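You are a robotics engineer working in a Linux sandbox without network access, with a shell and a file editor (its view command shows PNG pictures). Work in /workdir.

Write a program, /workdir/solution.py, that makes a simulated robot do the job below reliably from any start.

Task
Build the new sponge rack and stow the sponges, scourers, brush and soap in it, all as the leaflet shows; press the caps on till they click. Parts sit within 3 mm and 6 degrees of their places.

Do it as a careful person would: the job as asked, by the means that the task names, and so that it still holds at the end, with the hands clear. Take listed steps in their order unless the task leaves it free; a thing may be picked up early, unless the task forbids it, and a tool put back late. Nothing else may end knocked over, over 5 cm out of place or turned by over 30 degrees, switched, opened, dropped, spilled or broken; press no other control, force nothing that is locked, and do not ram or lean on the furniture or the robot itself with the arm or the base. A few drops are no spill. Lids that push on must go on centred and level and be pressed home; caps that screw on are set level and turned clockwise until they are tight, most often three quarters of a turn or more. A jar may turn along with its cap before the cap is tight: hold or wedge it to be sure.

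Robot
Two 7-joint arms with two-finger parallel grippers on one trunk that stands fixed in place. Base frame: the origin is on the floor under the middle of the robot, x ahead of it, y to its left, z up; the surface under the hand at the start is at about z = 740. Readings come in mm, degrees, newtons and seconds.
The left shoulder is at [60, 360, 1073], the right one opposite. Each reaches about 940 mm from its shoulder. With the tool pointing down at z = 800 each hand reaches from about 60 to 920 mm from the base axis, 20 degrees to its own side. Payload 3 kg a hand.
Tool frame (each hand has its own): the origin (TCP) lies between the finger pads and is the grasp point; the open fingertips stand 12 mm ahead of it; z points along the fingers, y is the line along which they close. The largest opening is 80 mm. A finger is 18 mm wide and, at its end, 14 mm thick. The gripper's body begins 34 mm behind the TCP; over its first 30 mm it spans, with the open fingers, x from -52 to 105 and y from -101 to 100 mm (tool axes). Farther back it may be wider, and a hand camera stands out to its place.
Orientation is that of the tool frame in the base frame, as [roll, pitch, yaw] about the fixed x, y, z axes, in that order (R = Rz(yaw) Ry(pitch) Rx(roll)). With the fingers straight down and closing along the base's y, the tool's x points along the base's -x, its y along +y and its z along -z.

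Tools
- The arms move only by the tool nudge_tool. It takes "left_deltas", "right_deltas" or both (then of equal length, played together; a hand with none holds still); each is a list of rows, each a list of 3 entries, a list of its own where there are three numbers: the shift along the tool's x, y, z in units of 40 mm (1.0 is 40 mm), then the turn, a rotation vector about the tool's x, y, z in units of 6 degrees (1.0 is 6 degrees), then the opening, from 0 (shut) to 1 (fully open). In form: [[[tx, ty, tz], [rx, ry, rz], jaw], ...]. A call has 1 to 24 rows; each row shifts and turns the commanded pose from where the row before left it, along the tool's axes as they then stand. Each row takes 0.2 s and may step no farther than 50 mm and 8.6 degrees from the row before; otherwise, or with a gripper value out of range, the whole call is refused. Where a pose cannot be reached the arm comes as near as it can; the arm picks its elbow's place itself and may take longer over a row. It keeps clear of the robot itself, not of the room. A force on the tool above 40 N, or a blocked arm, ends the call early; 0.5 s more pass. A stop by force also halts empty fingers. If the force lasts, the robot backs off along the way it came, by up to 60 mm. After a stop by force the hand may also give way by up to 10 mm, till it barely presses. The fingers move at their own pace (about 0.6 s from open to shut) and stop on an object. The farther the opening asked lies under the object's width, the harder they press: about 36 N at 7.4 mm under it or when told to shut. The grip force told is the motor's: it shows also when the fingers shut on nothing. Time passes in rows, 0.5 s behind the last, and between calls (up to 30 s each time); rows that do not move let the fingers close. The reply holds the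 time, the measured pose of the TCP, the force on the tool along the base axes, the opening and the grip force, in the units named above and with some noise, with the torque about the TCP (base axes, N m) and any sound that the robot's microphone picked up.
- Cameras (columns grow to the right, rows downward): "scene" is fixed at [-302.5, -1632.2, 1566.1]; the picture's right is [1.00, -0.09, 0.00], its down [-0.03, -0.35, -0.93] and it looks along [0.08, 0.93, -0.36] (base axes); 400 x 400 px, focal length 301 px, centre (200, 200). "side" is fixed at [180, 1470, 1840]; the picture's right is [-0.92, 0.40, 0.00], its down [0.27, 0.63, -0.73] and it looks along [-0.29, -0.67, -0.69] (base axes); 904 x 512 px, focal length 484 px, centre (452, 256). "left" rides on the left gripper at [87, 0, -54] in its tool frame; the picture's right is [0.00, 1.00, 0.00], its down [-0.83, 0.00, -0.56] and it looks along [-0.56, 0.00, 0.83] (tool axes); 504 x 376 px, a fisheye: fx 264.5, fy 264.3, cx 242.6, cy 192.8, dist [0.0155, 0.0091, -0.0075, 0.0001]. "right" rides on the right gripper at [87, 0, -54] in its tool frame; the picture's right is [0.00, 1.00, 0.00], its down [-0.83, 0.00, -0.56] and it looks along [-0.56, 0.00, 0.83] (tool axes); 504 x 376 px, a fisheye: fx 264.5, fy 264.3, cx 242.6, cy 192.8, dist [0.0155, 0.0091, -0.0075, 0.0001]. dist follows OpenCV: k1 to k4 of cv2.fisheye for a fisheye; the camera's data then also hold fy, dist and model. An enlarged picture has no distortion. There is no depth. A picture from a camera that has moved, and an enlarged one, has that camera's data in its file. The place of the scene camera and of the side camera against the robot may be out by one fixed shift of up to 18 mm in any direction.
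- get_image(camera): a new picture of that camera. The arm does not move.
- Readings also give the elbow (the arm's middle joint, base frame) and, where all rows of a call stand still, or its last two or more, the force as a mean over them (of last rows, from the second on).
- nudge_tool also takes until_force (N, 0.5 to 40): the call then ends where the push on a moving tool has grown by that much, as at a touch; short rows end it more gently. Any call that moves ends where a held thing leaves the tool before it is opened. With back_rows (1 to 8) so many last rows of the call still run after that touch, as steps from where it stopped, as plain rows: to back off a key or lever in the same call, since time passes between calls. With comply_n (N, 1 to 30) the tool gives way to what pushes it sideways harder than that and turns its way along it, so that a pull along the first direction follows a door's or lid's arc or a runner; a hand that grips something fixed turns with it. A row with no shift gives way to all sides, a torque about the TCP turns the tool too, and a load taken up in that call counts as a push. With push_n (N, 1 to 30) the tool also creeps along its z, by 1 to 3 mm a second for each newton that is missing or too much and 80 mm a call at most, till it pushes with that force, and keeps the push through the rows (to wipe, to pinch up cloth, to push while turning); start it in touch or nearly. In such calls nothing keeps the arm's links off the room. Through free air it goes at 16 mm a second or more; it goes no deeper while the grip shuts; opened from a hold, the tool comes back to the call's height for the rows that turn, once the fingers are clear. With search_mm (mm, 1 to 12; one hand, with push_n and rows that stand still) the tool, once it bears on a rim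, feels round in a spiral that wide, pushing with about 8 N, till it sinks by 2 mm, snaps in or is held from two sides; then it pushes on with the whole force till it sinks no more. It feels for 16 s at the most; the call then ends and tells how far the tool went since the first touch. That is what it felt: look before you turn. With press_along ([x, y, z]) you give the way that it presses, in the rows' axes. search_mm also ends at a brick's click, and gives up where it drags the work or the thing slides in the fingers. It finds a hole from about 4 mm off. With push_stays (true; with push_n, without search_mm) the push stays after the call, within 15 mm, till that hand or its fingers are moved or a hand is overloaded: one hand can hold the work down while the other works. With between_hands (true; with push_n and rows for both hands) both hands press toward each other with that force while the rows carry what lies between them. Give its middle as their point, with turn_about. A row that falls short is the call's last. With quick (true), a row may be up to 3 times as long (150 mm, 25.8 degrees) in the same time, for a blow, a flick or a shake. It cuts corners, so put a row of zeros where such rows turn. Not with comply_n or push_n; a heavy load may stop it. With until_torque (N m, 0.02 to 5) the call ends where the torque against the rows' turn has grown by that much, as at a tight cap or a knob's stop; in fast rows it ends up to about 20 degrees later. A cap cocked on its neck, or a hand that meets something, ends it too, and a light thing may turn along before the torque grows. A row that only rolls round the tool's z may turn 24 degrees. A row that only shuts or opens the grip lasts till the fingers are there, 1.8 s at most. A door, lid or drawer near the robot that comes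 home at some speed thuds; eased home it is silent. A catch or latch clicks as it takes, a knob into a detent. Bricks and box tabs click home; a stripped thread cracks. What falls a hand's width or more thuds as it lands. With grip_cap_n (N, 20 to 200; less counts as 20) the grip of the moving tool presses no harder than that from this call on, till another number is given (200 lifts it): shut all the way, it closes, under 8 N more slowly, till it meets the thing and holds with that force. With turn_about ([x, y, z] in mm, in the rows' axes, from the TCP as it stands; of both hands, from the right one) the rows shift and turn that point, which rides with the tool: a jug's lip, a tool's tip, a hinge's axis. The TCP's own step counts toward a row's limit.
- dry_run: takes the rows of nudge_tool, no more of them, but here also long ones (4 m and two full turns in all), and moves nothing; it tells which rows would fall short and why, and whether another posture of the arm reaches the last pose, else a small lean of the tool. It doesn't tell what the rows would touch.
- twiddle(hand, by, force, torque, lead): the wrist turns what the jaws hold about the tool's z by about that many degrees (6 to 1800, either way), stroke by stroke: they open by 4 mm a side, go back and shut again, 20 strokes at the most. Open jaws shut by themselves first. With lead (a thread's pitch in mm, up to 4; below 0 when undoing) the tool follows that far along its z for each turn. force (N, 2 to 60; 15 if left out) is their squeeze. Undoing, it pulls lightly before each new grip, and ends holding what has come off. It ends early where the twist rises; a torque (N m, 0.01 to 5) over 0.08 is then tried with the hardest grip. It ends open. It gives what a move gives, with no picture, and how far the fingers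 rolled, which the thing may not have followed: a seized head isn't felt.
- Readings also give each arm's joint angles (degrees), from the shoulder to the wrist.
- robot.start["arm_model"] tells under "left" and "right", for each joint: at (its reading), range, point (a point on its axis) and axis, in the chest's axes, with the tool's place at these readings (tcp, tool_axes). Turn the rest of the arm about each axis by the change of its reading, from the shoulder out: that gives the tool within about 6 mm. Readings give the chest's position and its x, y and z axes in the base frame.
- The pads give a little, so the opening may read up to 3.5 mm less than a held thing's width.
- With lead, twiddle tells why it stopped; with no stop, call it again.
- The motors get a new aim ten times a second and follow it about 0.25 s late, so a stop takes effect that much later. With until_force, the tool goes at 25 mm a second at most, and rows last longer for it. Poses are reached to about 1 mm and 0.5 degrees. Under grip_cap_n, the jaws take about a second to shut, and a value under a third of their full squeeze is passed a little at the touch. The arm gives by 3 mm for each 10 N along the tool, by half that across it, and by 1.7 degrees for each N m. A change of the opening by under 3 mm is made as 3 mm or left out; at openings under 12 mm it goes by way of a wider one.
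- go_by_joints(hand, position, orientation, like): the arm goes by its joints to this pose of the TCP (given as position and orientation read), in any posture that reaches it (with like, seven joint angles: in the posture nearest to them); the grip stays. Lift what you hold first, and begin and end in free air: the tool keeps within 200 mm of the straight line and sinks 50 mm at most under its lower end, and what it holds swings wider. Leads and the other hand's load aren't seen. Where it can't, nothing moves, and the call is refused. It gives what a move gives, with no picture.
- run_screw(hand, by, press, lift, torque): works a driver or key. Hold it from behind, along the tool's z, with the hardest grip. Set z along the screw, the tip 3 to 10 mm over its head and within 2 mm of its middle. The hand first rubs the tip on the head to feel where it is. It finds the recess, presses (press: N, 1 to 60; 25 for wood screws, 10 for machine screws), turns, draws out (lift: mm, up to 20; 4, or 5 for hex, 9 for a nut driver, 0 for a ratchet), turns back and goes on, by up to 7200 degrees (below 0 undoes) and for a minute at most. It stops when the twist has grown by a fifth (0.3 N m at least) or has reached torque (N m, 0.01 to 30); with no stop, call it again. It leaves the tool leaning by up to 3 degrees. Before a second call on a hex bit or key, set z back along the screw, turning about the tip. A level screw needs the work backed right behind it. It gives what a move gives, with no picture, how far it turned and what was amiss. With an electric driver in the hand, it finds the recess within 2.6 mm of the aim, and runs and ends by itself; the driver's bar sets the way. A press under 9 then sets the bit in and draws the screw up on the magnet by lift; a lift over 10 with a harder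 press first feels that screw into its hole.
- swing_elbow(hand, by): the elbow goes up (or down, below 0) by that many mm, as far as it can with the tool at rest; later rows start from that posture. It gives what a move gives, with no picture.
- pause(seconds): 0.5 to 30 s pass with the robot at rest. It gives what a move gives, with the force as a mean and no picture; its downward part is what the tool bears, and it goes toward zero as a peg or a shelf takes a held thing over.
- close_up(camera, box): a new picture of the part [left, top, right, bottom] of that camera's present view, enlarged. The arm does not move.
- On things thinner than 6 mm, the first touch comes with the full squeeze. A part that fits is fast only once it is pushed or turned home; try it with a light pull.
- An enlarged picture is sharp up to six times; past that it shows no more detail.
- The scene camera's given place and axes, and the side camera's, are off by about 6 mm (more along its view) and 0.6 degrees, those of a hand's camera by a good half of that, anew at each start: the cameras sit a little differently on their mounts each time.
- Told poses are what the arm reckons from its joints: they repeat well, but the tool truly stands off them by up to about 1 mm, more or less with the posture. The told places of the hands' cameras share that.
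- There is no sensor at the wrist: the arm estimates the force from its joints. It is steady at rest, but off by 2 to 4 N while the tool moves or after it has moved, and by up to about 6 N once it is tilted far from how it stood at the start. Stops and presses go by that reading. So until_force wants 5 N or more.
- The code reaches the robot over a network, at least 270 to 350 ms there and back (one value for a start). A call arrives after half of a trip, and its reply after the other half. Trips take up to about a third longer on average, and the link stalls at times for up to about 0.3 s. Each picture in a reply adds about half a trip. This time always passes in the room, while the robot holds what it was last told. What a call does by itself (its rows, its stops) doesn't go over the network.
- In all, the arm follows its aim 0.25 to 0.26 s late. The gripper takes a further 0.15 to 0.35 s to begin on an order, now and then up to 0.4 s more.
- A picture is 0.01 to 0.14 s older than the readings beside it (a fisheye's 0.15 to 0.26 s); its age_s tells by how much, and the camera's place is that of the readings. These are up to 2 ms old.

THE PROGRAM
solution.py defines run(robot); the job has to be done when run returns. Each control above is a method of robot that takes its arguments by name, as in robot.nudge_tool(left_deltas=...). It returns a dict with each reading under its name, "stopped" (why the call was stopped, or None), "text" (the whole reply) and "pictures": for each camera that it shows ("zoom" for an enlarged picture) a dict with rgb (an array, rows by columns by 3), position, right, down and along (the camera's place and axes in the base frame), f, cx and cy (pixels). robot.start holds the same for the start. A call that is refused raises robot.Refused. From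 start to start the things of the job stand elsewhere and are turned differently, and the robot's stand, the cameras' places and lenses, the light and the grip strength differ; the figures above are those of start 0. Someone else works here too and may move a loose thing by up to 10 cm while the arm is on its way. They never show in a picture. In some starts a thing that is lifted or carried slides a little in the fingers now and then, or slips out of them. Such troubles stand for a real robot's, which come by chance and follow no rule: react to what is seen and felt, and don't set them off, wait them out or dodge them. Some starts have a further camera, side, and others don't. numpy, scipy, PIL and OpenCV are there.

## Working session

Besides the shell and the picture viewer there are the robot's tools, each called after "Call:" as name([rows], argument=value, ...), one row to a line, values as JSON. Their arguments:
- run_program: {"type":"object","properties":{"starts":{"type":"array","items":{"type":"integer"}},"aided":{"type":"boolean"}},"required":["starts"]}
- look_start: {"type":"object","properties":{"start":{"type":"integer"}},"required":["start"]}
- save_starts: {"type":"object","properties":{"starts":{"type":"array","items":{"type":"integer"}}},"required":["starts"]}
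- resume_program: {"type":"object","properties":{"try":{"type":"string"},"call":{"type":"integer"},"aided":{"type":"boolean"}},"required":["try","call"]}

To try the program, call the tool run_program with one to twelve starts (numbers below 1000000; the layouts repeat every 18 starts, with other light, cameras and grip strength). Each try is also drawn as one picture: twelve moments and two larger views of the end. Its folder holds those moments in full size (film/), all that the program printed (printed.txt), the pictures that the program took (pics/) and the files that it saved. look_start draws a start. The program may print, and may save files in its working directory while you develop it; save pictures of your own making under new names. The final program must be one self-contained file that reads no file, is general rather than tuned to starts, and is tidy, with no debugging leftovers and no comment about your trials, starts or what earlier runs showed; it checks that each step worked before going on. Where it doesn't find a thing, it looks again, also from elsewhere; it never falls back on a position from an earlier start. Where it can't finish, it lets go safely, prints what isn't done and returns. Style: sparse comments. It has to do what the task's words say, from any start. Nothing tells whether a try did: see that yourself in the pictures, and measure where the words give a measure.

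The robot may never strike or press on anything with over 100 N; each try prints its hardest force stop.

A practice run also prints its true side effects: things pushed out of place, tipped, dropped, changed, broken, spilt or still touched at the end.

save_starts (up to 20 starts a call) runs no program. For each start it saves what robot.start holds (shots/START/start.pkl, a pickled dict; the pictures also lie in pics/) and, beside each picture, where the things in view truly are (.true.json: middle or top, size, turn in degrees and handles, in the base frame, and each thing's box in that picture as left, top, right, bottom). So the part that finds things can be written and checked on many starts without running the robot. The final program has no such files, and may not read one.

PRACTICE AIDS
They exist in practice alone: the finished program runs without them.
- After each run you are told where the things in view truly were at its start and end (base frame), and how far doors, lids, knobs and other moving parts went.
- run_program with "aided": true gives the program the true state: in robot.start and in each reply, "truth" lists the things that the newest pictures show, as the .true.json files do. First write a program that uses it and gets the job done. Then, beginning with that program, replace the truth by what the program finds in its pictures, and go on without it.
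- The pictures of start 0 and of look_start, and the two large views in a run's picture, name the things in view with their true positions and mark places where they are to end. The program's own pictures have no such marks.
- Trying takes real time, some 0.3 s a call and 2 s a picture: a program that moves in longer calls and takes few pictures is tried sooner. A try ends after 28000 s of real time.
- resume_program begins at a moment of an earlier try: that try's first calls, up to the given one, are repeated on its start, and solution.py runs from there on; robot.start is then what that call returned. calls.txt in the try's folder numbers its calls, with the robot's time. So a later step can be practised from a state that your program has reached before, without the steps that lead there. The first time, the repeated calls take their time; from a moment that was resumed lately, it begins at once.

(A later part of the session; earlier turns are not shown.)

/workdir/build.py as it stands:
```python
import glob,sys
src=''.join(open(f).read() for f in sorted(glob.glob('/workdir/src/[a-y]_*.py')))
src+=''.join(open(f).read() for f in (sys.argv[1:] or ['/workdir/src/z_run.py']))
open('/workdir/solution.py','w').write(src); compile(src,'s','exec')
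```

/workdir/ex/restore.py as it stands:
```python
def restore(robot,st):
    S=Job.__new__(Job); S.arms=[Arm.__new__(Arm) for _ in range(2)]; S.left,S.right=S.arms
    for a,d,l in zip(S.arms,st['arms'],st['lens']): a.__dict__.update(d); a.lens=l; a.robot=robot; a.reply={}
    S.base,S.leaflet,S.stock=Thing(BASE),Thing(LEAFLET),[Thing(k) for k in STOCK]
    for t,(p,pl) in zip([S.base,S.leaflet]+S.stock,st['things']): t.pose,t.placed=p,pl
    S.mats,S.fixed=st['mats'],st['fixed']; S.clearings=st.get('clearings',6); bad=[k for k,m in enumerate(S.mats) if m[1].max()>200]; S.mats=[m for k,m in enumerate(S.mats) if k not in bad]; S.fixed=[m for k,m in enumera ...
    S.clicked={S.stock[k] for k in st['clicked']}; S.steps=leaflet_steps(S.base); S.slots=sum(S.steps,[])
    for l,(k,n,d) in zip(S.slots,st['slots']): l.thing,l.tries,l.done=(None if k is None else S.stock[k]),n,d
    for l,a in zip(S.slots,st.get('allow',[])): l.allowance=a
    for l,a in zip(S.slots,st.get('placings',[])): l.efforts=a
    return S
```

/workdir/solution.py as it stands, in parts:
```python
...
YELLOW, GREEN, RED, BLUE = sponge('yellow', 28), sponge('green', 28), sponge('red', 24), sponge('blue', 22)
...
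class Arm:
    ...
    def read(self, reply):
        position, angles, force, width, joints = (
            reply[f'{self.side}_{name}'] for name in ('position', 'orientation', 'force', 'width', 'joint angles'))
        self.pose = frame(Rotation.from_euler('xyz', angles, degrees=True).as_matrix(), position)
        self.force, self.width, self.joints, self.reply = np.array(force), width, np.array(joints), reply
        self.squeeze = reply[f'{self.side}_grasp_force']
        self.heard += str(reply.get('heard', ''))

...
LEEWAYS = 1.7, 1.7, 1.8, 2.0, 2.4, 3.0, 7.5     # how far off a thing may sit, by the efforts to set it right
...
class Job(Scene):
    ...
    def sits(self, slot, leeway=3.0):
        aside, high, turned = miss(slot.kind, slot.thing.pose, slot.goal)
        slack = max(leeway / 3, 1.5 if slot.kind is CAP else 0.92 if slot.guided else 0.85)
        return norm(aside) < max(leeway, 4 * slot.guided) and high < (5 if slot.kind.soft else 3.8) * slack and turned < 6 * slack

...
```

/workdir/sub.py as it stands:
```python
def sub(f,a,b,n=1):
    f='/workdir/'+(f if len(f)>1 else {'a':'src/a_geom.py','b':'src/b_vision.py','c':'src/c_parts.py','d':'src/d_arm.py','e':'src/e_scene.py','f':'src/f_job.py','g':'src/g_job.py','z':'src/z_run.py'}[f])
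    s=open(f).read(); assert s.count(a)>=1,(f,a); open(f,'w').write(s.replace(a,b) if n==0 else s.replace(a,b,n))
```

```bash
cd /workdir && cat t42.py; python t42.py 2>&1 | tail -30
```

```text
import glob,re,ast,collections,numpy as np,pickle
D=collections.defaultdict(list)
for r in sorted(glob.glob('runs/02[3-8]*')):
    cur=None; seen=set()
    for l in open(r+'/log.txt'):
        m=re.search(r'\] plan (.*?) (left|right)  slant (\d+)->(\d+) yaw (-?\d+)->(-?\d+).*goal (\[.*?\])',l)
        if m: cur=dict(name=m[1],arm=m[2],slant=int(m[4]),yaw=int(m[6]),goal=ast.literal_eval(m[7]),tr=[],slid=0)
        if 'DETOUR' in l or 'TROUBLE' in l: cur=None
        if not cur: continue
        m=re.search(r'TRUE .* in tool (\[.*?\]) est (\[.*?\])',l)
        if m: cur['tr'].append(np.subtract(ast.literal_eval(m[1]),ast.literal_eval(m[2])))
        if 'SLID' in l: cur['slid']=1
        m=re.search(r'release .* thing (\[.*?\])',l)
        if m: cur['rel']=np.subtract(ast.literal_eval(m[1]),cur['goal'])[:3]
        m=re.search(r'(SITS|MISS) (.*?) (\[.*?\])',l)
        if m and m[2]==cur['name'] and cur['tr'] and 'rel' in cur:
            a=np.radians(cur['yaw']); R=np.array([[-np.cos(a),-np.sin(a)],[-np.sin(a),np.cos(a)]]); e=np.array(ast.literal_eval(m[3]))
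            key=(cur['name'],round(cur['goal'][1]/25)); again=key in seen; seen.add(key)
            k='sponge' if cur['name'].endswith(' sponge') else cur['name']
            if np.linalg.norm(e)<7 and k in('sponge','scourer','brush','soap','drip pan'): D[k,cur['arm'],again].append([*R@e,*cur['tr'][0],*cur['tr'][-1],*R@cur['rel'][:2],cur['rel'][2],*cur['rel'][:2],cur['slid'],cur['slant']])
            cur=None
f=lambda a:'%s±%s'%(np.median(a,0).round(1).tolist(),a.std(0).round(1).tolist())
for k,v in sorted(D.items()):
    v=np.array(v)
    if len(v)>6: print(*k,len(v),'seen',f(v[:,:2]),'hand',f(v[:,5:8]),'arm',f(v[:,8:11]),'armW',f(v[:,11:13]))
v=np.vstack([v for k,v in D.items() if k[0]=='sponge'])
for n,k in ('slid',v[:,13]>0),('not',v[:,13]==0),('slant',v[:,14]>5),('straight',v[:,14]<=5): print(n,k.sum(),f(v[k,:2]),f(v[k,5:8]))
brush right False 36 seen [0.2, -0.1]±[1.1, 0.6] hand [0.4, -0.0, -0.8]±[1.2, 0.4, 1.0] arm [-0.0, -0.0, 0.0]±[0.5, 0.4, 0.9] armW [0.1, -0.0]±[0.5, 0.4]
brush right True 9 seen [0.5, -0.0]±[0.4, 0.6] hand [1.5, 0.2, -1.1]±[0.2, 0.3, 0.7] arm [-0.2, 0.0, -0.4]±[0.3, 0.3, 0.3] armW [0.3, 0.1]±[0.3, 0.3]
drip pan left False 35 seen [-0.3, -0.3]±[0.9, 0.9] hand [-0.6, -0.2, 0.1]±[0.7, 0.7, 2.6] arm [-0.0, 0.1, 0.8]±[0.6, 0.8, 1.2] armW [0.0, 0.0]±[0.8, 0.6]
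drip pan left True 9 seen [-0.7, 0.2]±[0.4, 0.9] hand [-0.9, 0.2, -0.2]±[0.3, 0.6, 1.0] arm [0.0, 0.0, 0.7]±[0.3, 0.7, 0.6] armW [0.0, 0.0]±[0.7, 0.3]
drip pan right False 12 seen [-0.5, -0.0]±[0.8, 0.7] hand [-0.2, -0.3, -0.2]±[0.7, 0.5, 1.6] arm [-0.3, -0.1, 1.1]±[0.5, 0.6, 1.5] armW [0.1, 0.3]±[0.6, 0.5]
scourer left False 8 seen [0.7, 0.0]±[1.2, 0.9] hand [1.6, -0.1, -0.5]±[1.2, 0.4, 0.3] arm [-0.0, 0.1, -0.1]±[0.4, 0.3, 1.1] armW [0.2, 0.0]±[0.3, 0.4]
scourer right False 71 seen [0.6, -0.2]±[1.8, 0.6] hand [0.2, 0.1, -1.2]±[1.4, 0.5, 0.9] arm [0.1, 0.0, -0.4]±[0.4, 0.4, 0.7] armW [0.0, -0.1]±[0.4, 0.4]
scourer right True 27 seen [0.3, 0.1]±[1.4, 0.6] hand [0.6, -0.1, -0.6]±[1.1, 0.4, 0.8] arm [-0.0, 0.0, 0.0]±[0.4, 0.4, 0.4] armW [0.0, 0.1]±[0.4, 0.4]
soap right False 32 seen [-0.2, -0.1]±[1.1, 0.8] hand [-0.4, 0.1, -0.5]±[0.7, 0.4, 0.7] arm [0.0, 0.1, 0.2]±[0.5, 0.5, 0.6] armW [-0.1, 0.2]±[0.4, 0.5]
sponge left False 151 seen [-0.5, 0.1]±[1.1, 0.7] hand [-1.1, -0.1, 1.0]±[1.0, 0.5, 0.9] arm [-0.1, 0.1, 0.5]±[0.4, 0.4, 0.7] armW [0.1, -0.1]±[0.4, 0.4]
sponge left True 46 seen [-0.1, 0.1]±[1.0, 0.6] hand [-0.9, -0.1, 0.6]±[0.8, 0.5, 0.8] arm [-0.0, 0.1, 0.4]±[0.4, 0.3, 0.6] armW [0.1, 0.0]±[0.3, 0.4]
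sponge right False 18 seen [-0.8, 0.2]±[1.8, 0.7] hand [-0.9, 0.0, 0.3]±[1.3, 0.6, 2.2] arm [-0.1, 0.1, 0.2]±[0.3, 0.3, 0.3] armW [-0.1, 0.1]±[0.3, 0.3]
slid 24 [-0.7, 0.1]±[1.8, 0.6] [-1.3, -0.2, 0.6]±[1.6, 0.7, 1.9]
not 191 [-0.5, 0.1]±[1.0, 0.7] [-1.0, -0.1, 0.8]±[0.9, 0.4, 0.9]
slant 21 [-0.9, 0.2]±[1.9, 1.0] [-1.5, -0.1, 0.9]±[1.8, 0.5, 2.1]
straight 194 [-0.5, 0.1]±[1.0, 0.7] [-1.0, -0.1, 0.8]±[0.9, 0.5, 0.9]
```

```bash
cd /workdir && cat > p.py <<'EOF'
from sub import sub
sub('f', "LEEWAYS = 1.7, 1.7, 1.8, 2.0, 2.4, 3.0, 7.5 ", "LEEWAYS = 1.9, 1.9, 2.0, 2.1, 2.4, 3.0, 7.5 ")
sub('f', '''    @property
    def goal(self):
        if not self.parents:''', '''    @property
    def leeway(self):
        """Less for the lower sponges, which the upper ones may shift a little."""
        return LEEWAYS[min(self.efforts, 6)] * (0.68 if self.kind in (YELLOW, RED) else 1)

    @property
    def goal(self):
        if not self.parents:''')
sub('g', "self.sits(slot, LEEWAYS[min(slot.efforts, 6)])", "self.sits(slot, slot.leeway)")
EOF
python p.py; grep -n "LEEWAYS" -r src ex sim.py | head; python build.py; python -m pyflakes solution.py 2>&1 | head; python - <<'EOF'
import ast,re,collections
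s=open('/workdir/solution.py').read(); t=ast.parse(s)
names=collections.Counter(re.findall(r'[A-Za-z_]\w*',s))
for n in ast.walk(t):
    if isinstance(n,(ast.FunctionDef,ast.ClassDef)) and names[n.name]<2: print('unused',n.name)
    if isinstance(n,ast.Name) and isinstance(n.ctx,ast.Store) and names[n.id]<2: print('unused var',n.id)
    if isinstance(n,ast.Attribute) and isinstance(n.ctx,ast.Store) and len(re.findall(r'\.'+n.attr+r'\b',s))<2: print('unused attr',n.attr)
print(max(map(len,s.split('\n'))), len(s.split('\n')))
for k in 'truth','open(','pickle','imwrite','debug','TODO': print(k,k in s)
print([m.start() for m in re.finditer(r'\n\n\n\n',s)])
EOF
grep -n "#" solution.py
```

```text
src/f_job.py:5:LEEWAYS = 1.9, 1.9, 2.0, 2.1, 2.4, 3.0, 7.5     # how far off a thing may sit, by the efforts to set it right
src/f_job.py:30:        return LEEWAYS[min(self.efforts, 6)] * (0.68 if self.kind in (YELLOW, RED) else 1)
python3.13: No module named pyflakes
unused run
unused __post_init__
unused attr force
149 2004
truth False
open( False
pickle False
imwrite False
debug False
TODO False
[100220]
15:TALLEST = MAT + 105     # no loose thing stands higher
28:# ---------------------------------------------------------------- poses (4 x 4, mm, degrees)
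116:# ---------------------------------------------------------------- pictures and edge fitting
431:# ---------------------------------------------------------------- searching the worktop
515:# ---------------------------------------------------------------- the parts (origin: middle of the underside)
542:    period: int = 180           # degrees of turn after which it looks the same; 0 if it is round
543:    holds: tuple = ()           # (point between the pads, the hand's heading or None for any, width)
544:    soft: bool = False          # it gives in the grip
545:    rolls: bool = False         # it may lie on its side
546:    falls: bool = False         # after a fall it may lie on its side
547:    ball: bool = False          # its outline hardly tells how it is turned
548:    airy: bool = False          # one can see through it
549:    good: float = 0.3           # the share of its edges that agree where it truly is
550:    rough: float = 0.5          # how well its outline is known
551:    sketch: Shape = None        # as much of its shape as it takes to search for it
690:# ---------------------------------------------------------------- the arms
825:        done = np.argmin([np.dot(gap(self.pose, row), (1, 4)) for row in rows]) + 1    # a light squeeze was taken for none
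970:# ---------------------------------------------------------------- what lies where
972:GRAZE = 1.5     # the fingers may come that much nearer to the table and the mats than to other things
980:    attempts: list = field(default_factory=list)    # the ways in which a hand has reached for it
1285:        shape = kind.shape.only(slice(-1)) if thing.placed and kind in POSTS else kind.shape    # a basket may hide the shoulder
1349:# ---------------------------------------------------------------- planning
1352:NEAR = 135.0    # a thing within this distance of a grip may be in the hand's way
1353:LEEWAYS = 1.9, 1.9, 2.0, 2.1, 2.4, 3.0, 7.5     # how far off a thing may sit, by the efforts to set it right
1362:    height: float           # of its underside above the base's
1363:    depth: float = 0.0      # how far it slides into or onto its parents
1368:    true: bool = False      # it sits within the job's limits
1389:        halfway = (first.goal + first.thing.pose)[:3, 3] / 2    # between where the parent belongs and where it is
1415:    opening: float              # of the fingers as they come
1416:    parting: float = OPEN       # and as they go
1463:            corner = 9 * (abs(tool[2, 0]) - tool[2, 2] - 1)    # how much deeper a slanted fingertip reaches
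1622:# ---------------------------------------------------------------- the job
1774:        swung, post = kind.turn_for(3), kind in POSTS    # a post's lean hardly shows, and only a touch causes one
```

```bash
cd /workdir && grep -n "\.force" -r ex/log.py sim.py src | head; cat > p.py <<'EOF'
from sub import sub
sub('d', '''        position, angles, force, width, joints = (
            reply[f'{self.side}_{name}'] for name in ('position', 'orientation', 'force', 'width', 'joint angles'))
''', '''        position, angles, joints, self.width, self.squeeze = (
            reply[f'{self.side}_{name}'] for name in ('position', 'orientation', 'joint angles', 'width', 'grasp_force'))
''')
sub('d', '''        self.force, self.width, self.joints, self.reply = np.array(force), width, np.array(joints), reply
        self.squeeze = reply[f'{self.side}_grasp_force']
''', '''        self.joints, self.reply = np.array(joints), reply
''')
s=open('src/g_job.py').read().rstrip('\n')+'\n\n\n'; open('src/g_job.py','w').write(s)
s=open('src/z_run.py').read().lstrip('\n'); open('src/z_run.py','w').write(s)
EOF
python p.py; sed -i "s/\(\b[a-z]*\)\.force\b/np.array(\1.reply[\1.side+'_force'])/g" ex/log.py; grep -n "_force" ex/log.py | cut -c1-200; python build.py; tail -18 solution.py; timeout 500 python sim.py 028_start56 2>&1 | tail -5; cmp solution.py <(cat src/[a-z]_*.py) && echo final
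```

```text
ex/log.py:85:wrap_method(Job,'release',None,lambda s,arm,*a:log('release',arm.force,'width',arm.width,'thing',show(s.hold.thing.pose) if s.hold else ''))
src/d_arm.py:46:        self.force, self.width, self.joints, self.reply = np.array(force), width, np.array(joints), reply
41:            if n!='close_up': print(CLOCK[0],n,side,r.get(side+'_position'),r.get(side+'_orientation'),r.get(side+'_joint angles'),r.get(side+'_force'),r.get(side+'_width'),r.get(side+'_grasp_force
43:            if r.get('stopped') or extra: log('  ',side,str(r['stopped'])[8:80],extra or '',r.get(side+'_position'),r.get(side+'_force'),r.get(side+'_width'))
85:wrap_method(Job,'release',None,lambda s,arm,*a:log('release',np.array(arm.reply[arm.side+'_force']),'width',arm.width,'thing',show(s.hold.thing.pose) if s.hold else ''))
            except Trouble as trouble:
                print(f'{trouble}; trying again')
                mishaps[slot] += trouble.weight
                slot.efforts += trouble.weight * bool(slot.thing and slot.thing.placed)


def clicks(sounds):
    return 'snap' in sounds or 'click' in sounds


def run(robot):
    job = Job(robot)
    for stage in job.finish, job.leave:
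        try:
            stage()
        except Exception as reason:
            print(f'Cannot go on: {reason}')
    job.report()
   (ik fails) [506.6, -40.0, 1063.8, -127.1, 167.1]
   (ik fails) [494.6, -48.6, 1081.9, -127.1, 173.6]
   (ik fails) [482.6, -57.2, 1100.0, -127.1, 180.0]
   (ik fails) [482.6, -57.2, 1100.0, -127.1, 180.0]
028_start56 ok {'look': 174, 'call': 437, 'unw': 13} 74s
final
```

Call:
run_program(starts=[100,101,102,103,104,105,106,107], aided=false)

```text
start 100: the program ran to its end; ended at 2708 s after 1174 calls; force stops 0; side effects: none; picture: runs/029_start100/film.png
truly, at the start (base frame, mm): rack base middle [511.0, 247.0, 753.0], turned -91.0 degrees; drip pan middle [311.0, 224.0, 758.0], turned -95.0 degrees; sponge basket middle [438.0, 491.0, 765.0], turned -2.0 degrees; brush basket middle [440.0, 649.0, 765.0], turned -6.0 degrees; short post middle [406.0, 295.0, 786.0], turned -90.0 degrees; tall post middle [406.0, 355.0, 804.0], turned -90.0 degrees; short post middle [406.0, 205.0, 786.0], turned -90.0 degrees; tall post middle [406.0, 145.0, 804.0], turned -90.0 degrees; yellow dish sponge middle [400.0, 0.0, 764.0], turned -87.0 degrees; green dish sponge middle [490.0, -120.0, 764.0], turned -92.0 degrees; red dish sponge middle [400.0, -120.0, 762.0], turned -88.0 degrees; blue dish sponge middle [490.0, 0.0, 761.0], turned -93.0 degrees; soap dispenser middle [577.0, -150.0, 801.0], turned -90.0 degrees; pot brush middle [300.0, -211.0, 773.0], turned -126.0 degrees; wire scourer middle [650.0, -2.0, 757.0], turned 173.0 degrees; wire scourer middle [631.0, -81.0, 761.0], turned -165.0 degrees
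truly, at the end (base frame, mm): rack base middle [511.0, 247.0, 753.0], turned -91.0 degrees; drip pan middle [512.0, 247.0, 755.0], turned 88.0 degrees; sponge basket middle [511.0, 247.0, 786.0], turned -91.0 degrees; brush basket middle [511.0, 246.0, 884.0], turned -92.0 degrees; short post middle [515.0, 381.0, 783.0], turned -88.0 degrees; tall post middle [515.0, 381.0, 855.0], turned -93.0 degrees; short post middle [508.0, 112.0, 783.0], turned -94.0 degrees; tall post middle [508.0, 112.0, 855.0], turned -91.0 degrees; yellow dish sponge middle [514.0, 304.0, 788.0], turned -91.0 degrees; green dish sponge middle [513.0, 304.0, 816.0], turned -92.0 degrees; red dish sponge middle [509.0, 189.0, 786.0], turned -92.0 degrees; blue dish sponge middle [510.0, 189.0, 809.0], turned -92.0 degrees; soap dispenser middle [514.0, 334.0, 923.0], turned -91.0 degrees; pot brush middle [512.0, 275.0, 900.0], turned -39.0 degrees; wire scourer middle [510.0, 217.0, 889.0], turned 171.0 degrees; wire scourer middle [508.0, 159.0, 889.0], turned -87.0 degrees
The rack is built and filled.

start 101: the program ran to its end; ended at 2392 s after 1101 calls; force stops 0; side effects: none; picture: runs/029_start101/film.png
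truly, at the start (base frame, mm): rack base middle [619.0, 209.0, 753.0], turned -85.0 degrees; drip pan middle [422.0, 210.0, 758.0], turned -92.0 degrees; sponge basket middle [540.0, 451.0, 765.0], turned 2.0 degrees; brush basket middle [473.0, 570.0, 765.0], turned -2.0 degrees; short post middle [497.0, 253.0, 786.0], turned -92.0 degrees; tall post middle [499.0, 313.0, 804.0], turned -92.0 degrees; short post middle [495.0, 163.0, 786.0], turned -92.0 degrees; tall post middle [493.0, 103.0, 804.0], turned -92.0 degrees; yellow dish sponge middle [677.0, -206.0, 764.0], turned -81.0 degrees; green dish sponge middle [590.0, -170.0, 764.0], turned -92.0 degrees; red dish sponge middle [500.0, -170.0, 762.0], turned -88.0 degrees; blue dish sponge middle [590.0, -50.0, 761.0], turned -93.0 degrees; soap dispenser middle [775.0, -122.0, 791.0], turned 77.0 degrees; pot brush middle [417.0, -266.0, 772.0], turned -174.0 degrees; wire scourer middle [677.0, -25.0, 767.0], turned -90.0 degrees; wire scourer middle [677.0, -110.0, 767.0], turned -90.0 degrees
truly, at the end (base frame, mm): rack base middle [619.0, 209.0, 753.0], turned -85.0 degrees; drip pan middle [619.0, 210.0, 755.0], turned 95.0 degrees; sponge basket middle [618.0, 209.0, 786.0], turned -85.0 degrees; brush basket middle [619.0, 209.0, 884.0], turned -85.0 degrees; short post middle [607.0, 342.0, 783.0], turned -94.0 degrees; tall post middle [607.0, 342.0, 855.0], turned -87.0 degrees; short post middle [631.0, 75.0, 783.0], turned -86.0 degrees; tall post middle [631.0, 75.0, 855.0], turned -86.0 degrees; yellow dish sponge middle [614.0, 265.0, 788.0], turned -85.0 degrees; green dish sponge middle [613.0, 265.0, 816.0], turned -85.0 degrees; red dish sponge middle [624.0, 151.0, 786.0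], turned -85.0 degrees; blue dish sponge middle [624.0, 152.0, 809.0], turned -85.0 degrees; soap dispenser middle [611.0, 295.0, 923.0], turned -84.0 degrees; pot brush middle [616.0, 237.0, 900.0], turned -95.0 degrees; wire scourer middle [622.0, 179.0, 889.0], turned -149.0 degrees; wire scourer middle [627.0, 123.0, 889.0], turned -137.0 degrees
The rack is built and filled.

start 102: the program ran to its end; ended at 2982 s after 1332 calls; force stops 0; side effects: none; picture: runs/029_start102/film.png
truly, at the start (base frame, mm): rack base middle [506.0, 303.0, 753.0], turned -90.0 degrees; drip pan middle [332.0, 300.0, 758.0], turned -90.0 degrees; sponge basket middle [439.0, 553.0, 765.0], turned -6.0 degrees; brush basket middle [421.0, 718.0, 765.0], turned 173.0 degrees; short post middle [406.0, 345.0, 786.0], turned -90.0 degrees; tall post middle [406.0, 405.0, 804.0], turned -90.0 degrees; short post middle [406.0, 255.0, 786.0], turned -90.0 degrees; tall post middle [406.0, 195.0, 804.0], turned -90.0 degrees; yellow dish sponge middle [315.0, -116.0, 764.0], turned -178.0 degrees; green dish sponge middle [490.0, -70.0, 764.0], turned -92.0 degrees; red dish sponge middle [400.0, -70.0, 762.0], turned -88.0 degrees; blue dish sponge middle [490.0, 50.0, 761.0], turned -93.0 degrees; soap dispenser middle [595.0, 100.0, 801.0], turned 16.0 degrees; pot brush middle [277.0, -30.0, 773.0], turned 121.0 degrees; wire scourer middle [658.0, 2.0, 757.0], turned 48.0 degrees; wire scourer middle [635.0, -89.0, 761.0], turned -121.0 degrees
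truly, at the end (base frame, mm): rack base middle [506.0, 303.0, 753.0], turned -90.0 degrees; drip pan middle [506.0, 303.0, 755.0], turned -90.0 degrees; sponge basket middle [507.0, 303.0, 786.0], turned -90.0 degrees; brush basket middle [506.0, 303.0, 884.0], turned 90.0 degrees; short post middle [506.0, 437.0, 783.0], turned -87.0 degrees; tall post middle [506.0, 437.0, 855.0], turned -90.0 degrees; short post middle [506.0, 169.0, 783.0], turned -86.0 degrees; tall post middle [507.0, 169.0, 855.0], turned -90.0 degrees; yellow dish sponge middle [507.0, 360.0, 788.0], turned -90.0 degrees; green dish sponge middle [506.0, 361.0, 816.0], turned -90.0 degrees; red dish sponge middle [506.0, 246.0, 786.0], turned -90.0 degrees; blue dish sponge middle [506.0, 245.0, 809.0], turned -90.0 degrees; soap dispenser middle [506.0, 389.0, 923.0], turned -90.0 degrees; pot brush middle [505.0, 331.0, 900.0], turned 18.0 degrees; wire scourer middle [507.0, 273.0, 889.0], turned 60.0 degrees; wire scourer middle [507.0, 214.0, 889.0], turned -64.0 degrees
the fingers do not get down to the drip pan; trying again
the fingers have no proper hold of the sponge basket; trying again
the red sponge has slipped out; trying again
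The rack is built and filled.

start 103: the program ran to its end; ended at 2770 s after 1189 calls; force stops 0; side effects: none; picture: runs/029_start103/film.png
truly, at the start (base frame, mm): rack base middle [630.0, 113.0, 753.0], turned -89.0 degrees; drip pan middle [433.0, 109.0, 758.0], turned -92.0 degrees; sponge basket middle [570.0, 347.0, 765.0], turned 0.0 degrees; brush basket middle [596.0, 538.0, 765.0], turned 35.0 degrees; short post middle [508.0, 152.0, 786.0], turned -92.0 degrees; tall post middle [510.0, 212.0, 804.0], turned -92.0 degrees; short post middle [505.0, 62.0, 786.0], turned -92.0 degrees; tall post middle [503.0, 2.0, 804.0], turned -92.0 degrees; yellow dish sponge middle [475.0, -172.0, 764.0], turned 159.0 degrees; green dish sponge middle [590.0, -270.0, 764.0], turned -92.0 degrees; red dish sponge middle [435.0, -274.0, 762.0], turned -174.0 degrees; blue dish sponge middle [590.0, -150.0, 761.0], turned -93.0 degrees; soap dispenser middle [743.0, -153.0, 791.0], turned 120.0 degrees; pot brush middle [376.0, -202.0, 773.0], turned 150.0 degrees; wire scourer middle [672.0, -226.0, 767.0], turned -94.0 degrees; wire scourer middle [750.0, -300.0, 757.0], turned 147.0 degrees
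truly, at the end (base frame, mm): rack base middle [630.0, 113.0, 753.0], turned -89.0 degrees; drip pan middle [631.0, 112.0, 755.0], turned 91.0 degrees; sponge basket middle [630.0, 113.0, 786.0], turned -89.0 degrees; brush basket middle [630.0, 113.0, 884.0], turned 91.0 degrees; short post middle [627.0, 247.0, 783.0], turned -90.0 degrees; tall post middle [627.0, 247.0, 855.0], turned -91.0 degrees; short post middle [633.0, -21.0, 783.0], turned -93.0 degrees; tall post middle [633.0, -21.0, 855.0], turned -89.0 degrees; yellow dish sponge middle [629.0, 170.0, 788.0], turned 91.0 degrees; green dish sponge middle [629.0, 171.0, 816.0], turned -89.0 degrees; red dish sponge middle [631.0, 55.0, 786.0], turned 91.0 degrees; blue dish sponge middle [631.0, 55.0, 809.0], turned -89.0 degrees; soap dispenser middle [627.0, 200.0, 923.0], turned -90.0 degrees; pot brush middle [629.0, 143.0, 900.0], turned 118.0 degrees; wire scourer middle [630.0, 84.0, 889.0], turned -31.0 degrees; wire scourer middle [631.0, 26.0, 889.0], turned -149.0 degrees
the green sponge is no longer where it was; trying again
the left arm was stopped: stopped in row 6 (left hand): the held thing left the tool; the commanded pose is now the measured one; trying again
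the right arm was stopped: stopped in row 6 (right hand): the held thing left the tool; the commanded pose is now the measured one; trying again
The rack is built and filled.

start 104: the program ran to its end; ended at 1040 s after 398 calls; force stops 0; side effects: none; picture: runs/029_start104/film.png
truly, at the start (base frame, mm): rack base middle [579.0, 149.0, 753.0], turned -89.0 degrees; drip pan middle [355.0, 200.0, 758.0], turned -91.0 degrees; sponge basket middle [429.0, 401.0, 765.0], turned 172.0 degrees; brush basket middle [498.0, 533.0, 765.0], turned -3.0 degrees; short post middle [463.0, 201.0, 786.0], turned -88.0 degrees; tall post middle [461.0, 261.0, 804.0], turned -88.0 degrees; short post middle [466.0, 111.0, 786.0], turned -88.0 degrees; tall post middle [468.0, 51.0, 804.0], turned -88.0 degrees; yellow dish sponge middle [450.0, -100.0, 764.0], turned -87.0 degrees; green dish sponge middle [526.0, -220.0, 764.0], turned -150.0 degrees; red dish sponge middle [389.0, -299.0, 761.0], turned -117.0 degrees; blue dish sponge middle [540.0, -100.0, 761.0], turned -93.0 degrees; soap dispenser middle [703.0, -195.0, 791.0], turned 113.0 degrees; pot brush middle [329.0, -196.0, 774.0], turned -148.0 degrees; wire scourer middle [627.0, -121.0, 767.0], turned 102.0 degrees; wire scourer middle [700.0, -97.0, 757.0], turned 7.0 degrees
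truly, at the end (base frame, mm): rack base middle [579.0, 149.0, 753.0], turned -89.0 degrees; drip pan middle [579.0, 150.0, 755.0], turned -89.0 degrees; sponge basket middle [429.0, 401.0, 765.0], turned 172.0 degrees; brush basket middle [498.0, 533.0, 765.0], turned -3.0 degrees; short post middle [576.0, 284.0, 783.0], turned -82.0 degrees; tall post middle [461.0, 261.0, 804.0], turned -88.0 degrees; short post middle [484.0, 91.0, 758.0], turned -84.0 degrees; tall post middle [468.0, 51.0, 804.0], turned -88.0 degrees; yellow dish sponge middle [450.0, -100.0, 764.0], turned -87.0 degrees; green dish sponge middle [526.0, -220.0, 764.0], turned -150.0 degrees; red dish sponge middle [389.0, -299.0, 761.0], turned -117.0 degrees; blue dish sponge middle [540.0, -100.0, 761.0], turned -93.0 degrees; soap dispenser middle [703.0, -195.0, 791.0], turned 113.0 degrees; pot brush middle [329.0, -196.0, 774.0], turned -148.0 degrees; wire scourer middle [627.0, -121.0, 767.0], turned 102.0 degrees; wire scourer middle [700.0, -97.0, 757.0], turned 7.0 degrees
the left arm was stopped: stopped in row 6 (left hand): the held thing left the tool; the commanded pose is now the measured one; trying again
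no hand can bring the short post to its place; trying again
no hand can bring the short post to its place; trying again
no hand can bring the short post to its place; trying again
Cannot go on: the short post will not go into its place
Not done: the short post is not in the rack; the sponge basket is not in the rack; the yellow sponge is not in the rack; the red sponge is not in the rack; the green sponge is not in the rack; the blue sponge is not in the rack; the tall post is not in the rack; the tall post is not in the rack; the brush basket is not in the rack; the cap is not in the rack; the cap is not in the rack; the scourer is not in the rack; the scourer is not in the rack; the brush is not in the rack; the soap is not in the rack

start 105: the program ran to its end; ended at 2466 s after 1064 calls; force stops 0; side effects: none; picture: runs/029_start105/film.png
truly, at the start (base frame, mm): rack base middle [579.0, 160.0, 753.0], turned -93.0 degrees; drip pan middle [376.0, 192.0, 758.0], turned 95.0 degrees; sponge basket middle [505.0, 393.0, 765.0], turned 0.0 degrees; brush basket middle [539.0, 588.0, 764.0], turned -169.0 degrees; short post middle [453.0, 203.0, 786.0], turned -90.0 degrees; tall post middle [453.0, 263.0, 804.0], turned -90.0 degrees; short post middle [452.0, 113.0, 786.0], turned -90.0 degrees; tall post middle [452.0, 53.0, 804.0], turned -90.0 degrees; yellow dish sponge middle [414.0, -135.0, 764.0], turned 52.0 degrees; green dish sponge middle [540.0, -220.0, 764.0], turned -92.0 degrees; red dish sponge middle [460.0, -276.0, 762.0], turned -96.0 degrees; blue dish sponge middle [540.0, -100.0, 761.0], turned -93.0 degrees; soap dispenser middle [629.0, -189.0, 801.0], turned 1.0 degrees; pot brush middle [650.0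, -258.0, 778.0], turned 38.0 degrees; wire scourer middle [717.0, -150.0, 757.0], turned -152.0 degrees; wire scourer middle [626.0, -121.0, 767.0], turned 107.0 degrees
truly, at the end (base frame, mm): rack base middle [579.0, 160.0, 753.0], turned -93.0 degrees; drip pan middle [580.0, 160.0, 755.0], turned 87.0 degrees; sponge basket middle [579.0, 160.0, 786.0], turned 87.0 degrees; brush basket middle [579.0, 160.0, 884.0], turned -93.0 degrees; short post middle [586.0, 294.0, 783.0], turned -95.0 degrees; tall post middle [586.0, 295.0, 855.0], turned -94.0 degrees; short post middle [572.0, 26.0, 783.0], turned -93.0 degrees; tall post middle [572.0, 26.0, 855.0], turned -91.0 degrees; yellow dish sponge middle [582.0, 218.0, 788.0], turned 87.0 degrees; green dish sponge middle [582.0, 219.0, 816.0], turned -93.0 degrees; red dish sponge middle [576.0, 102.0, 786.0], turned -93.0 degrees; blue dish sponge middle [576.0, 101.0, 809.0], turned -93.0 degrees; soap dispenser middle [583.0, 246.0, 923.0], turned -95.0 degrees; pot brush middle [580.0, 188.0, 900.0], turned 31.0 degrees; wire scourer middle [573.0, 74.0, 889.0], turned -153.0 degrees; wire scourer middle [577.0, 130.0, 889.0], turned 115.0 degrees
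the left arm was stopped: stopped in row 6 (left hand): the held thing left the tool; the commanded pose is now the measured one; trying again
The rack is built and filled.

start 106: the program ran to its end; ended at 2756 s after 1151 calls; force stops 0; side effects: none; picture: runs/029_start106/film.png
truly, at the start (base frame, mm): rack base middle [519.0, 92.0, 753.0], turned -89.0 degrees; drip pan middle [332.0, 100.0, 758.0], turned -90.0 degrees; sponge basket middle [444.0, 349.0, 765.0], turned 5.0 degrees; brush basket middle [429.0, 504.0, 765.0], turned 0.0 degrees; short post middle [406.0, 145.0, 786.0], turned -90.0 degrees; tall post middle [406.0, 205.0, 804.0], turned -90.0 degrees; short post middle [406.0, 55.0, 786.0], turned -90.0 degrees; tall post middle [406.0, -5.0, 804.0], turned -90.0 degrees; yellow dish sponge middle [359.0, -180.0, 764.0], turned -176.0 degrees; green dish sponge middle [492.0, -361.0, 761.0], turned -123.0 degrees; red dish sponge middle [400.0, -270.0, 762.0], turned -88.0 degrees; blue dish sponge middle [480.0, -193.0, 761.0], turned 98.0 degrees; soap dispenser middle [684.0, -294.0, 760.0], turned 90.0 degrees; pot brush middle [277.0, -275.0, 773.0], turned 12.0 degrees; wire scourer middle [577.0, -125.0, 767.0], turned -90.0 degrees; wire scourer middle [646.0, -215.0, 757.0], turned -73.0 degrees
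truly, at the end (base frame, mm): rack base middle [519.0, 92.0, 753.0], turned -89.0 degrees; drip pan middle [520.0, 92.0, 755.0], turned 91.0 degrees; sponge basket middle [519.0, 92.0, 786.0], turned 91.0 degrees; brush basket middle [520.0, 92.0, 884.0], turned -89.0 degrees; short post middle [517.0, 226.0, 783.0], turned -89.0 degrees; tall post middle [517.0, 226.0, 855.0], turned -90.0 degrees; short post middle [522.0, -42.0, 783.0], turned -87.0 degrees; tall post middle [522.0, -42.0, 855.0], turned -86.0 degrees; yellow dish sponge middle [518.0, 151.0, 788.0], turned 91.0 degrees; green dish sponge middle [518.0, 150.0, 816.0], turned -89.0 degrees; red dish sponge middle [521.0, 35.0, 786.0], turned -89.0 degrees; blue dish sponge middle [520.0, 34.0, 809.0], turned 91.0 degrees; soap dispenser middle [518.0, 178.0, 923.0], turned -88.0 degrees; pot brush middle [520.0, 120.0, 900.0], turned -19.0 degrees; wire scourer middle [520.0, 61.0, 889.0], turned -78.0 degrees; wire scourer middle [522.0, 4.0, 889.0], turned -12.0 degrees
the left arm was stopped: stopped in row 1 (left hand): the held thing left the tool; the commanded pose is now the measured one; trying again
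The rack is built and filled.

start 107: the program ran to its end; ended at 2625 s after 1110 calls; force stops 0; side effects: none; picture: runs/029_start107/film.png
truly, at the start (base frame, mm): rack base middle [527.0, 107.0, 753.0], turned -92.0 degrees; drip pan middle [315.0, 101.0, 758.0], turned -90.0 degrees; sponge basket middle [433.0, 373.0, 765.0], turned 3.0 degrees; brush basket middle [449.0, 531.0, 765.0], turned -164.0 degrees; short post middle [389.0, 146.0, 786.0], turned -90.0 degrees; tall post middle [389.0, 206.0, 804.0], turned -90.0 degrees; short post middle [389.0, 56.0, 786.0], turned -90.0 degrees; tall post middle [389.0, -4.0, 804.0], turned -90.0 degrees; yellow dish sponge middle [402.0, -144.0, 764.0], turned -86.0 degrees; green dish sponge middle [498.0, -302.0, 764.0], turned -63.0 degrees; red dish sponge middle [404.0, -264.0, 762.0], turned -87.0 degrees; blue dish sponge middle [492.0, -143.0, 761.0], turned -92.0 degrees; soap dispenser middle [581.0, -292.0, 801.0], turned -89.0 degrees; pot brush middle [312.0, -272.0, 778.0], turned -79.0 degrees; wire scourer middle [583.0, -87.0, 767.0], turned 99.0 degrees; wire scourer middle [605.0, -197.0, 767.0], turned -80.0 degrees
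truly, at the end (base frame, mm): rack base middle [527.0, 107.0, 753.0], turned -92.0 degrees; drip pan middle [527.0, 107.0, 755.0], turned -92.0 degrees; sponge basket middle [526.0, 107.0, 786.0], turned 89.0 degrees; brush basket middle [526.0, 107.0, 884.0], turned -92.0 degrees; short post middle [530.0, 241.0, 783.0], turned -92.0 degrees; tall post middle [530.0, 241.0, 855.0], turned -93.0 degrees; short post middle [523.0, -27.0, 783.0], turned -91.0 degrees; tall post middle [523.0, -27.0, 855.0], turned -92.0 degrees; yellow dish sponge middle [526.0, 164.0, 788.0], turned -91.0 degrees; green dish sponge middle [528.0, 165.0, 816.0], turned -92.0 degrees; red dish sponge middle [524.0, 50.0, 786.0], turned -92.0 degrees; blue dish sponge middle [525.0, 49.0, 809.0], turned -91.0 degrees; soap dispenser middle [529.0, 193.0, 923.0], turned -90.0 degrees; pot brush middle [526.0, 135.0, 900.0], turned -82.0 degrees; wire scourer middle [525.0, 77.0, 889.0], turned 178.0 degrees; wire scourer middle [523.0, 20.0, 889.0], turned -32.0 degrees
the green sponge does not go down into its place; trying again
The rack is built and filled.
```

View /workdir/runs/029_start104/film.png

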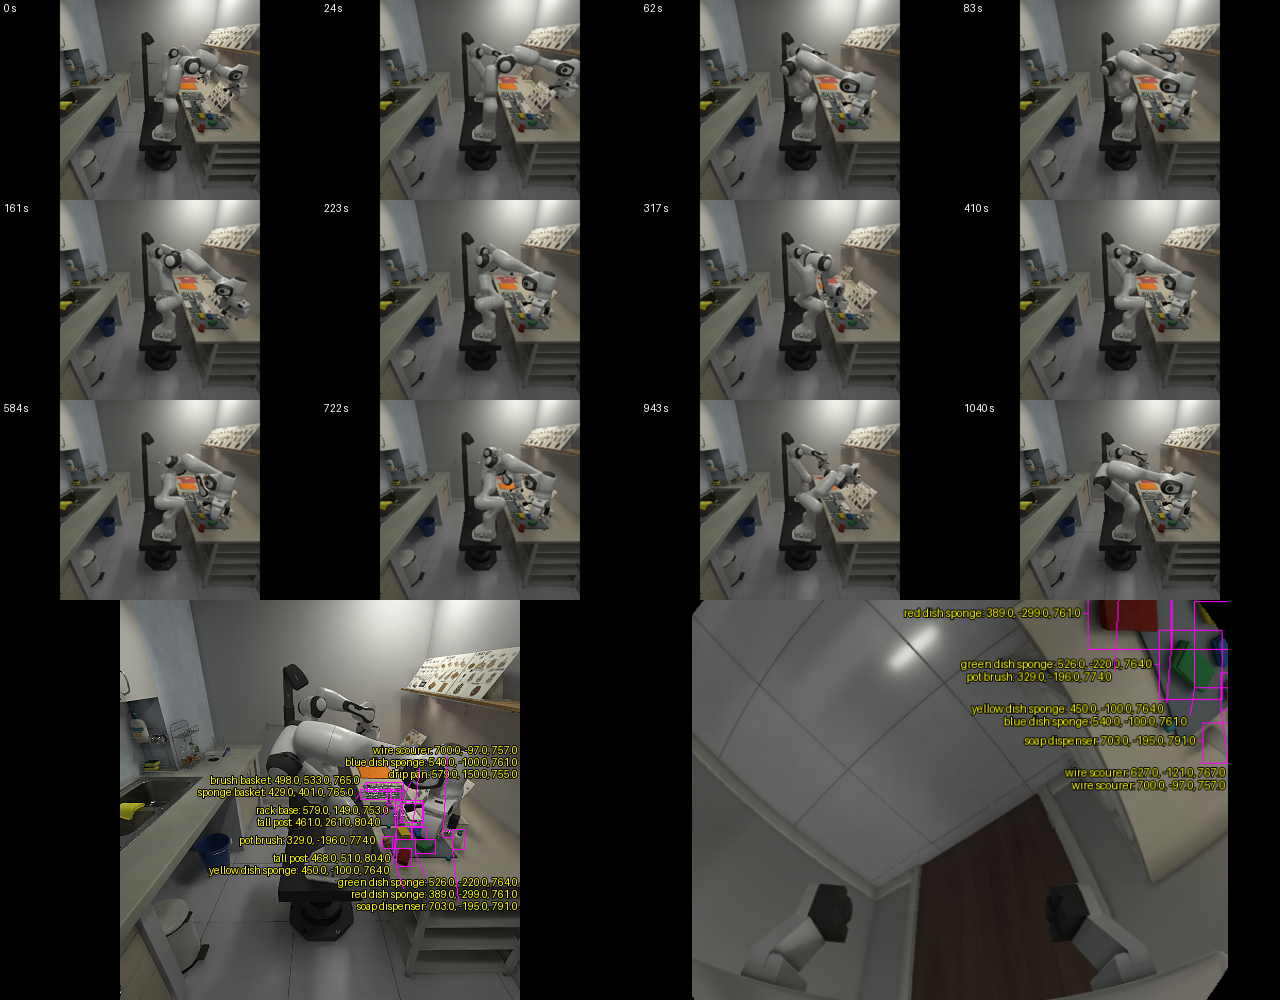

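```bash
cd /workdir; ls runs/029_start104 runs/029_start104/film; ls runs/029_start104/pics | tail -12; grep -n "left the tool" runs/029_start104/calls.txt | cut -c1-300; tail -5 runs/029_start104/calls.txt | cut -c1-300; cat sim.py
```

```text
runs/029_start104:
calls.txt
film
film.png
pics
printed.txt
solution.py

runs/029_start104/film:
00_0s.png
01_24s.png
02_62s.png
03_83s.png
04_161s.png
05_223s.png
06_317s.png
07_410s.png
08_584s.png
09_722s.png
10_943s.png
11_1040s.png
430_zoom.json
430_zoom.png
433_zoom.json
433_zoom.png
437_zoom.json
437_zoom.png
440_zoom.json
440_zoom.png
442_zoom.json
442_zoom.png
445_zoom.json
445_zoom.png
394 1023.8 s nudge_tool
395 1024.3 s close_up
396 1034.1 s nudge_tool
397 1038.6 s nudge_tool
398 1039.8 s nudge_tool
"""Kinematic dry run of the job from a saved first state: python sim.py RUN [seed]"""
exec(open('dev.py').read()); exec(open('ex/restore.py').read())
import re,types
def first_state(run): return load(min(glob.glob(f'runs/{run}/state*.pkl'),key=lambda f:int(re.findall(r'state(\d+)',f)[0])))
VERBOSE=[0]; RNG=[np.random.default_rng(0)]; JOB=[None]; N=dict(look=0,call=0,unw=0)
def send(s,poses,**o):
    s.reply={'stopped':None}
    N['call']+=(len(poses)+23)//24
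    for p in poses:
        j=s.reach(p,s.joints)
        if j is None: j=s.reach(p,s.joints,30)
        if j is None: print('   (ik fails)',show(p))
        else: s.joints=j
        s.aim=p; s.pose=p.copy()
    return True
Arm.send=send
def grip(s,opening,force=200):
    if s.squeeze>5 and opening<s.width: return
    s.jaw=opening; s.width=opening; s.squeeze=0; w=getattr(s,'want',None)
    if w and opening<w: s.width=w-.3; s.squeeze=30
    s.want=None
    for a in JOB[0].arms: a.want=None
Arm.grip=grip
def rejoin(s,g): s.joints=s.posture(g); s.aim=g; s.pose=g.copy(); N['unw']+=1
Arm.rejoin=rejoin
def look(s,*a,**k): N['look']+=1; return types.SimpleNamespace(eye=(s.pose@CAMERA)[:3,3])
Arm.look=look
def refine(s,thing,views,*a,**k):
    if not hasattr(thing,'true'): thing.true=thing.pose
    return shift(*RNG[0].normal(0,[.4,.4,.6]))@thing.true@turn(Z,RNG[0].normal(0,.15)),1
Scene.refine=refine
def fit(shape,pose,*a,**k):
    for arm in JOB[0].arms: arm.want=getattr(JOB[0],'width',None)
    return pose,1
Job.check_grip=lambda s,*a:None
prominence=lambda *a:1
def glance(s,*p):
    near=[t for t in s.loose() if min(norm((t.centre-q)[:2]) for q in p)<200+t.kind.size]
    if near: s.overview(*near[0].centre[:2],sharp=False)
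Scene.glance=glance
_pick=Job.pick
def pick(s,thing,way,views):
    s.width=way.width; _pick(s,thing,way,views); T=thing.pose@way.grip; P=way.goal@way.grip
    line='%s %s %s slant %.0f->%.0f open +%d room %.1f/%.1f'%(thing.kind.name,way.arm.side,'' if way.final else 'DETOUR',angle(T[:3,2],-Z),angle(P[:3,2],-Z),way.opening-way.width,s.space(thing).room(T,way.opening),s.space(thing).room(P,way.parting))+' part +%d grip %s'%(way.parting-way.width,way.grip[:3,3].round().tolist())
    if VERBOSE[0] or not way.final: print('  ',line)
Job.pick=pick
_rel=Job.release
def release(s,arm,*a):
    if s.hold:
        g=s.hold.way.goal; k=s.hold.thing.kind
        if tilt(g)>100: g=flat(*apply(g,k.middle)[:2],MAT,heading(g[:3,2])+90)@k.tipped(90)
        s.hold.thing.true=s.hold.thing.pose=g
    _rel(s,arm,*a)
Job.release=release
_feel=Arm.feel
def feel(s,goal,force=7,stride=3):
    if force>=18: s.heard+='snap'
    return _feel(s,goal,force,stride)
Arm.feel=feel
def simulate(run,seed=0,edit=None):
    RNG[0]=np.random.default_rng(seed); S=JOB[0]=restore(None,first_state(run)); t=time.time(); N.update(look=0,call=0,unw=0)
    if edit: edit(S)
    try: S.work(); S.doubt(); S.work(); S.leave(); print(run,'ok',N,'%.0fs'%(time.time()-t)); return True
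    except Trouble as e: print(run,'FAILED',e,[l.kind.name for l in S.slots if not l.done]); return False
if __name__=='__main__':
    VERBOSE[0]='-v' in sys.argv
    for pat in sys.argv[1:]:
        for r in sorted(glob.glob('runs/'+pat)):
            if glob.glob(r+'/state*'): simulate(r[5:])
```

```bash
cd /workdir && cat mont.py; ls runs/029_start104/pics | grep png | tail -42 | tr '\n' ' '; cat ex/restore.py; ls ex; cat dev.py
```

```text
import sys
from PIL import Image, ImageDraw
def mont(files,out,cols=3,scale=1.0,crop=None,labels=None):
    ims=[Image.open(f).convert('RGB') for f in files]
    if crop: ims=[i.crop(crop) for i in ims]
    ims=[i.resize((int(i.width*scale),int(i.height*scale)),Image.LANCZOS) for i in ims]
    w=max(i.width for i in ims);h=max(i.height for i in ims)
    rows=(len(ims)+cols-1)//cols
    M=Image.new('RGB',(w*cols,h*rows))
    for k,i in enumerate(ims):
        M.paste(i,((k%cols)*w,(k//cols)*h))
        ImageDraw.Draw(M).text(((k%cols)*w+3,(k//cols)*h+3),labels[k] if labels else '/'.join(files[k].split('/')[-3:]),fill=(255,255,0))
    M.save(out)
if __name__=='__main__':
    mont(sys.argv[4:],sys.argv[1],int(sys.argv[2]),float(sys.argv[3]))
335_zoom.png 340_zoom.png 345_zoom.png 346_zoom.png 347_zoom.png 348_zoom.png 350_zoom.png 352_zoom.png 353_zoom.png 354_zoom.png 355_zoom.png 356_zoom.png 358_zoom.png 360_zoom.png 362_zoom.png 364_zoom.png 366_zoom.png 368_zoom.png 370_zoom.png 375_zoom.png 377_zoom.png 383_zoom.png 388_zoom.png 390_zoom.png 392_zoom.png 396_zoom.png 398_zoom.png 401_zoom.png 404_zoom.png 406_zoom.png 411_zoom.png 414_zoom.png 416_zoom.png 420_zoom.png 422_zoom.png 425_zoom.png 430_zoom.png 433_zoom.png 437_zoom.png 440_zoom.png 442_zoom.png 445_zoom.png def restore(robot,st):
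    S=Job.__new__(Job); S.arms=[Arm.__new__(Arm) for _ in range(2)]; S.left,S.right=S.arms
    for a,d,l in zip(S.arms,st['arms'],st['lens']): a.__dict__.update(d); a.lens=l; a.robot=robot; a.reply={}
    S.base,S.leaflet,S.stock=Thing(BASE),Thing(LEAFLET),[Thing(k) for k in STOCK]
    for t,(p,pl) in zip([S.base,S.leaflet]+S.stock,st['things']): t.pose,t.placed=p,pl
    S.mats,S.fixed=st['mats'],st['fixed']; S.clearings=st.get('clearings',6); bad=[k for k,m in enumerate(S.mats) if m[1].max()>200]; S.mats=[m for k,m in enumerate(S.mats) if k not in bad]; S.fixed=[m for k,m in enumerate(S.fixed) if k not in bad]; S.active=getattr(S,st['active']); S.hold=None
    S.clicked={S.stock[k] for k in st['clicked']}; S.steps=leaflet_steps(S.base); S.slots=sum(S.steps,[])
    for l,(k,n,d) in zip(S.slots,st['slots']): l.thing,l.tries,l.done=(None if k is None else S.stock[k]),n,d
    for l,a in zip(S.slots,st.get('allow',[])): l.allowance=a
    for l,a in zip(S.slots,st.get('placings',[])): l.efforts=a
    return S
e1.py
e2.py
e3.py
e4.py
e5.py
e6.py
inj.py
log.py
restore.py
import glob,pickle,json,os,sys,time
for _f in sorted(glob.glob('/workdir/src/[a-y]_*.py')): exec(compile(open(_f).read(),_f,'exec'))
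from PIL import Image
np.set_printoptions(suppress=True,linewidth=200)
def load(f): return pickle.load(open(f,'rb'))
def tile(ims,out='v/a.png',cols=4,scale=1):
    ims=[cv2.resize(i,None,fx=scale,fy=scale,interpolation=cv2.INTER_AREA) for i in ims]
    w=max(i.shape[1] for i in ims);h=max(i.shape[0] for i in ims)
    M=np.zeros((h*((len(ims)+cols-1)//cols),w*cols,3),np.uint8)
    for k,i in enumerate(ims): M[(k//cols)*h:(k//cols)*h+i.shape[0],(k%cols)*w:(k%cols)*w+i.shape[1]]=i
    Image.fromarray(M).save(out)
def draw(view,items,label='',spacing=4):
    im=np.clip(255*(view.rgb/230.)**0.8,0,255).astype(np.uint8)
    for shape,pose in items:
        P=apply(pose,shape.points)
        for a,b,s,cue,n in shape.edges(view,pose,spacing):
            for u in view.project(P[a]+(P[b]-P[a])*s[:,None]): im[int(np.clip(round(u[1]),0,im.shape[0]-1)),int(np.clip(round(u[0]),0,im.shape[1]-1))]=(255,0,60)
    cv2.putText(im,label,(3,14),0,.5,(255,255,0)); return im
def show(p): return np.round([*p[:3,3],heading(p[:3,0]),angle(p[:3,2],Z)],1).tolist()
def truth(s):
    things={}
    for f in glob.glob(f'/workdir/shots/{s}/pics/*.true.json'):
        for t in json.load(open(f))['things']: things[(t['name'],tuple(t['centre']))]=t
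    return list(things.values())
def unpack(d):
    v=View.__new__(View); v.__dict__.update(d); v.cues={}
    if v.rgb.ndim<3: v.rgb=cv2.imdecode(v.rgb,1); v.free=cv2.imdecode(v.free,0)
    return v
KINDS={k.name:k for k in STOCK+[BASE,LEAFLET]}
```

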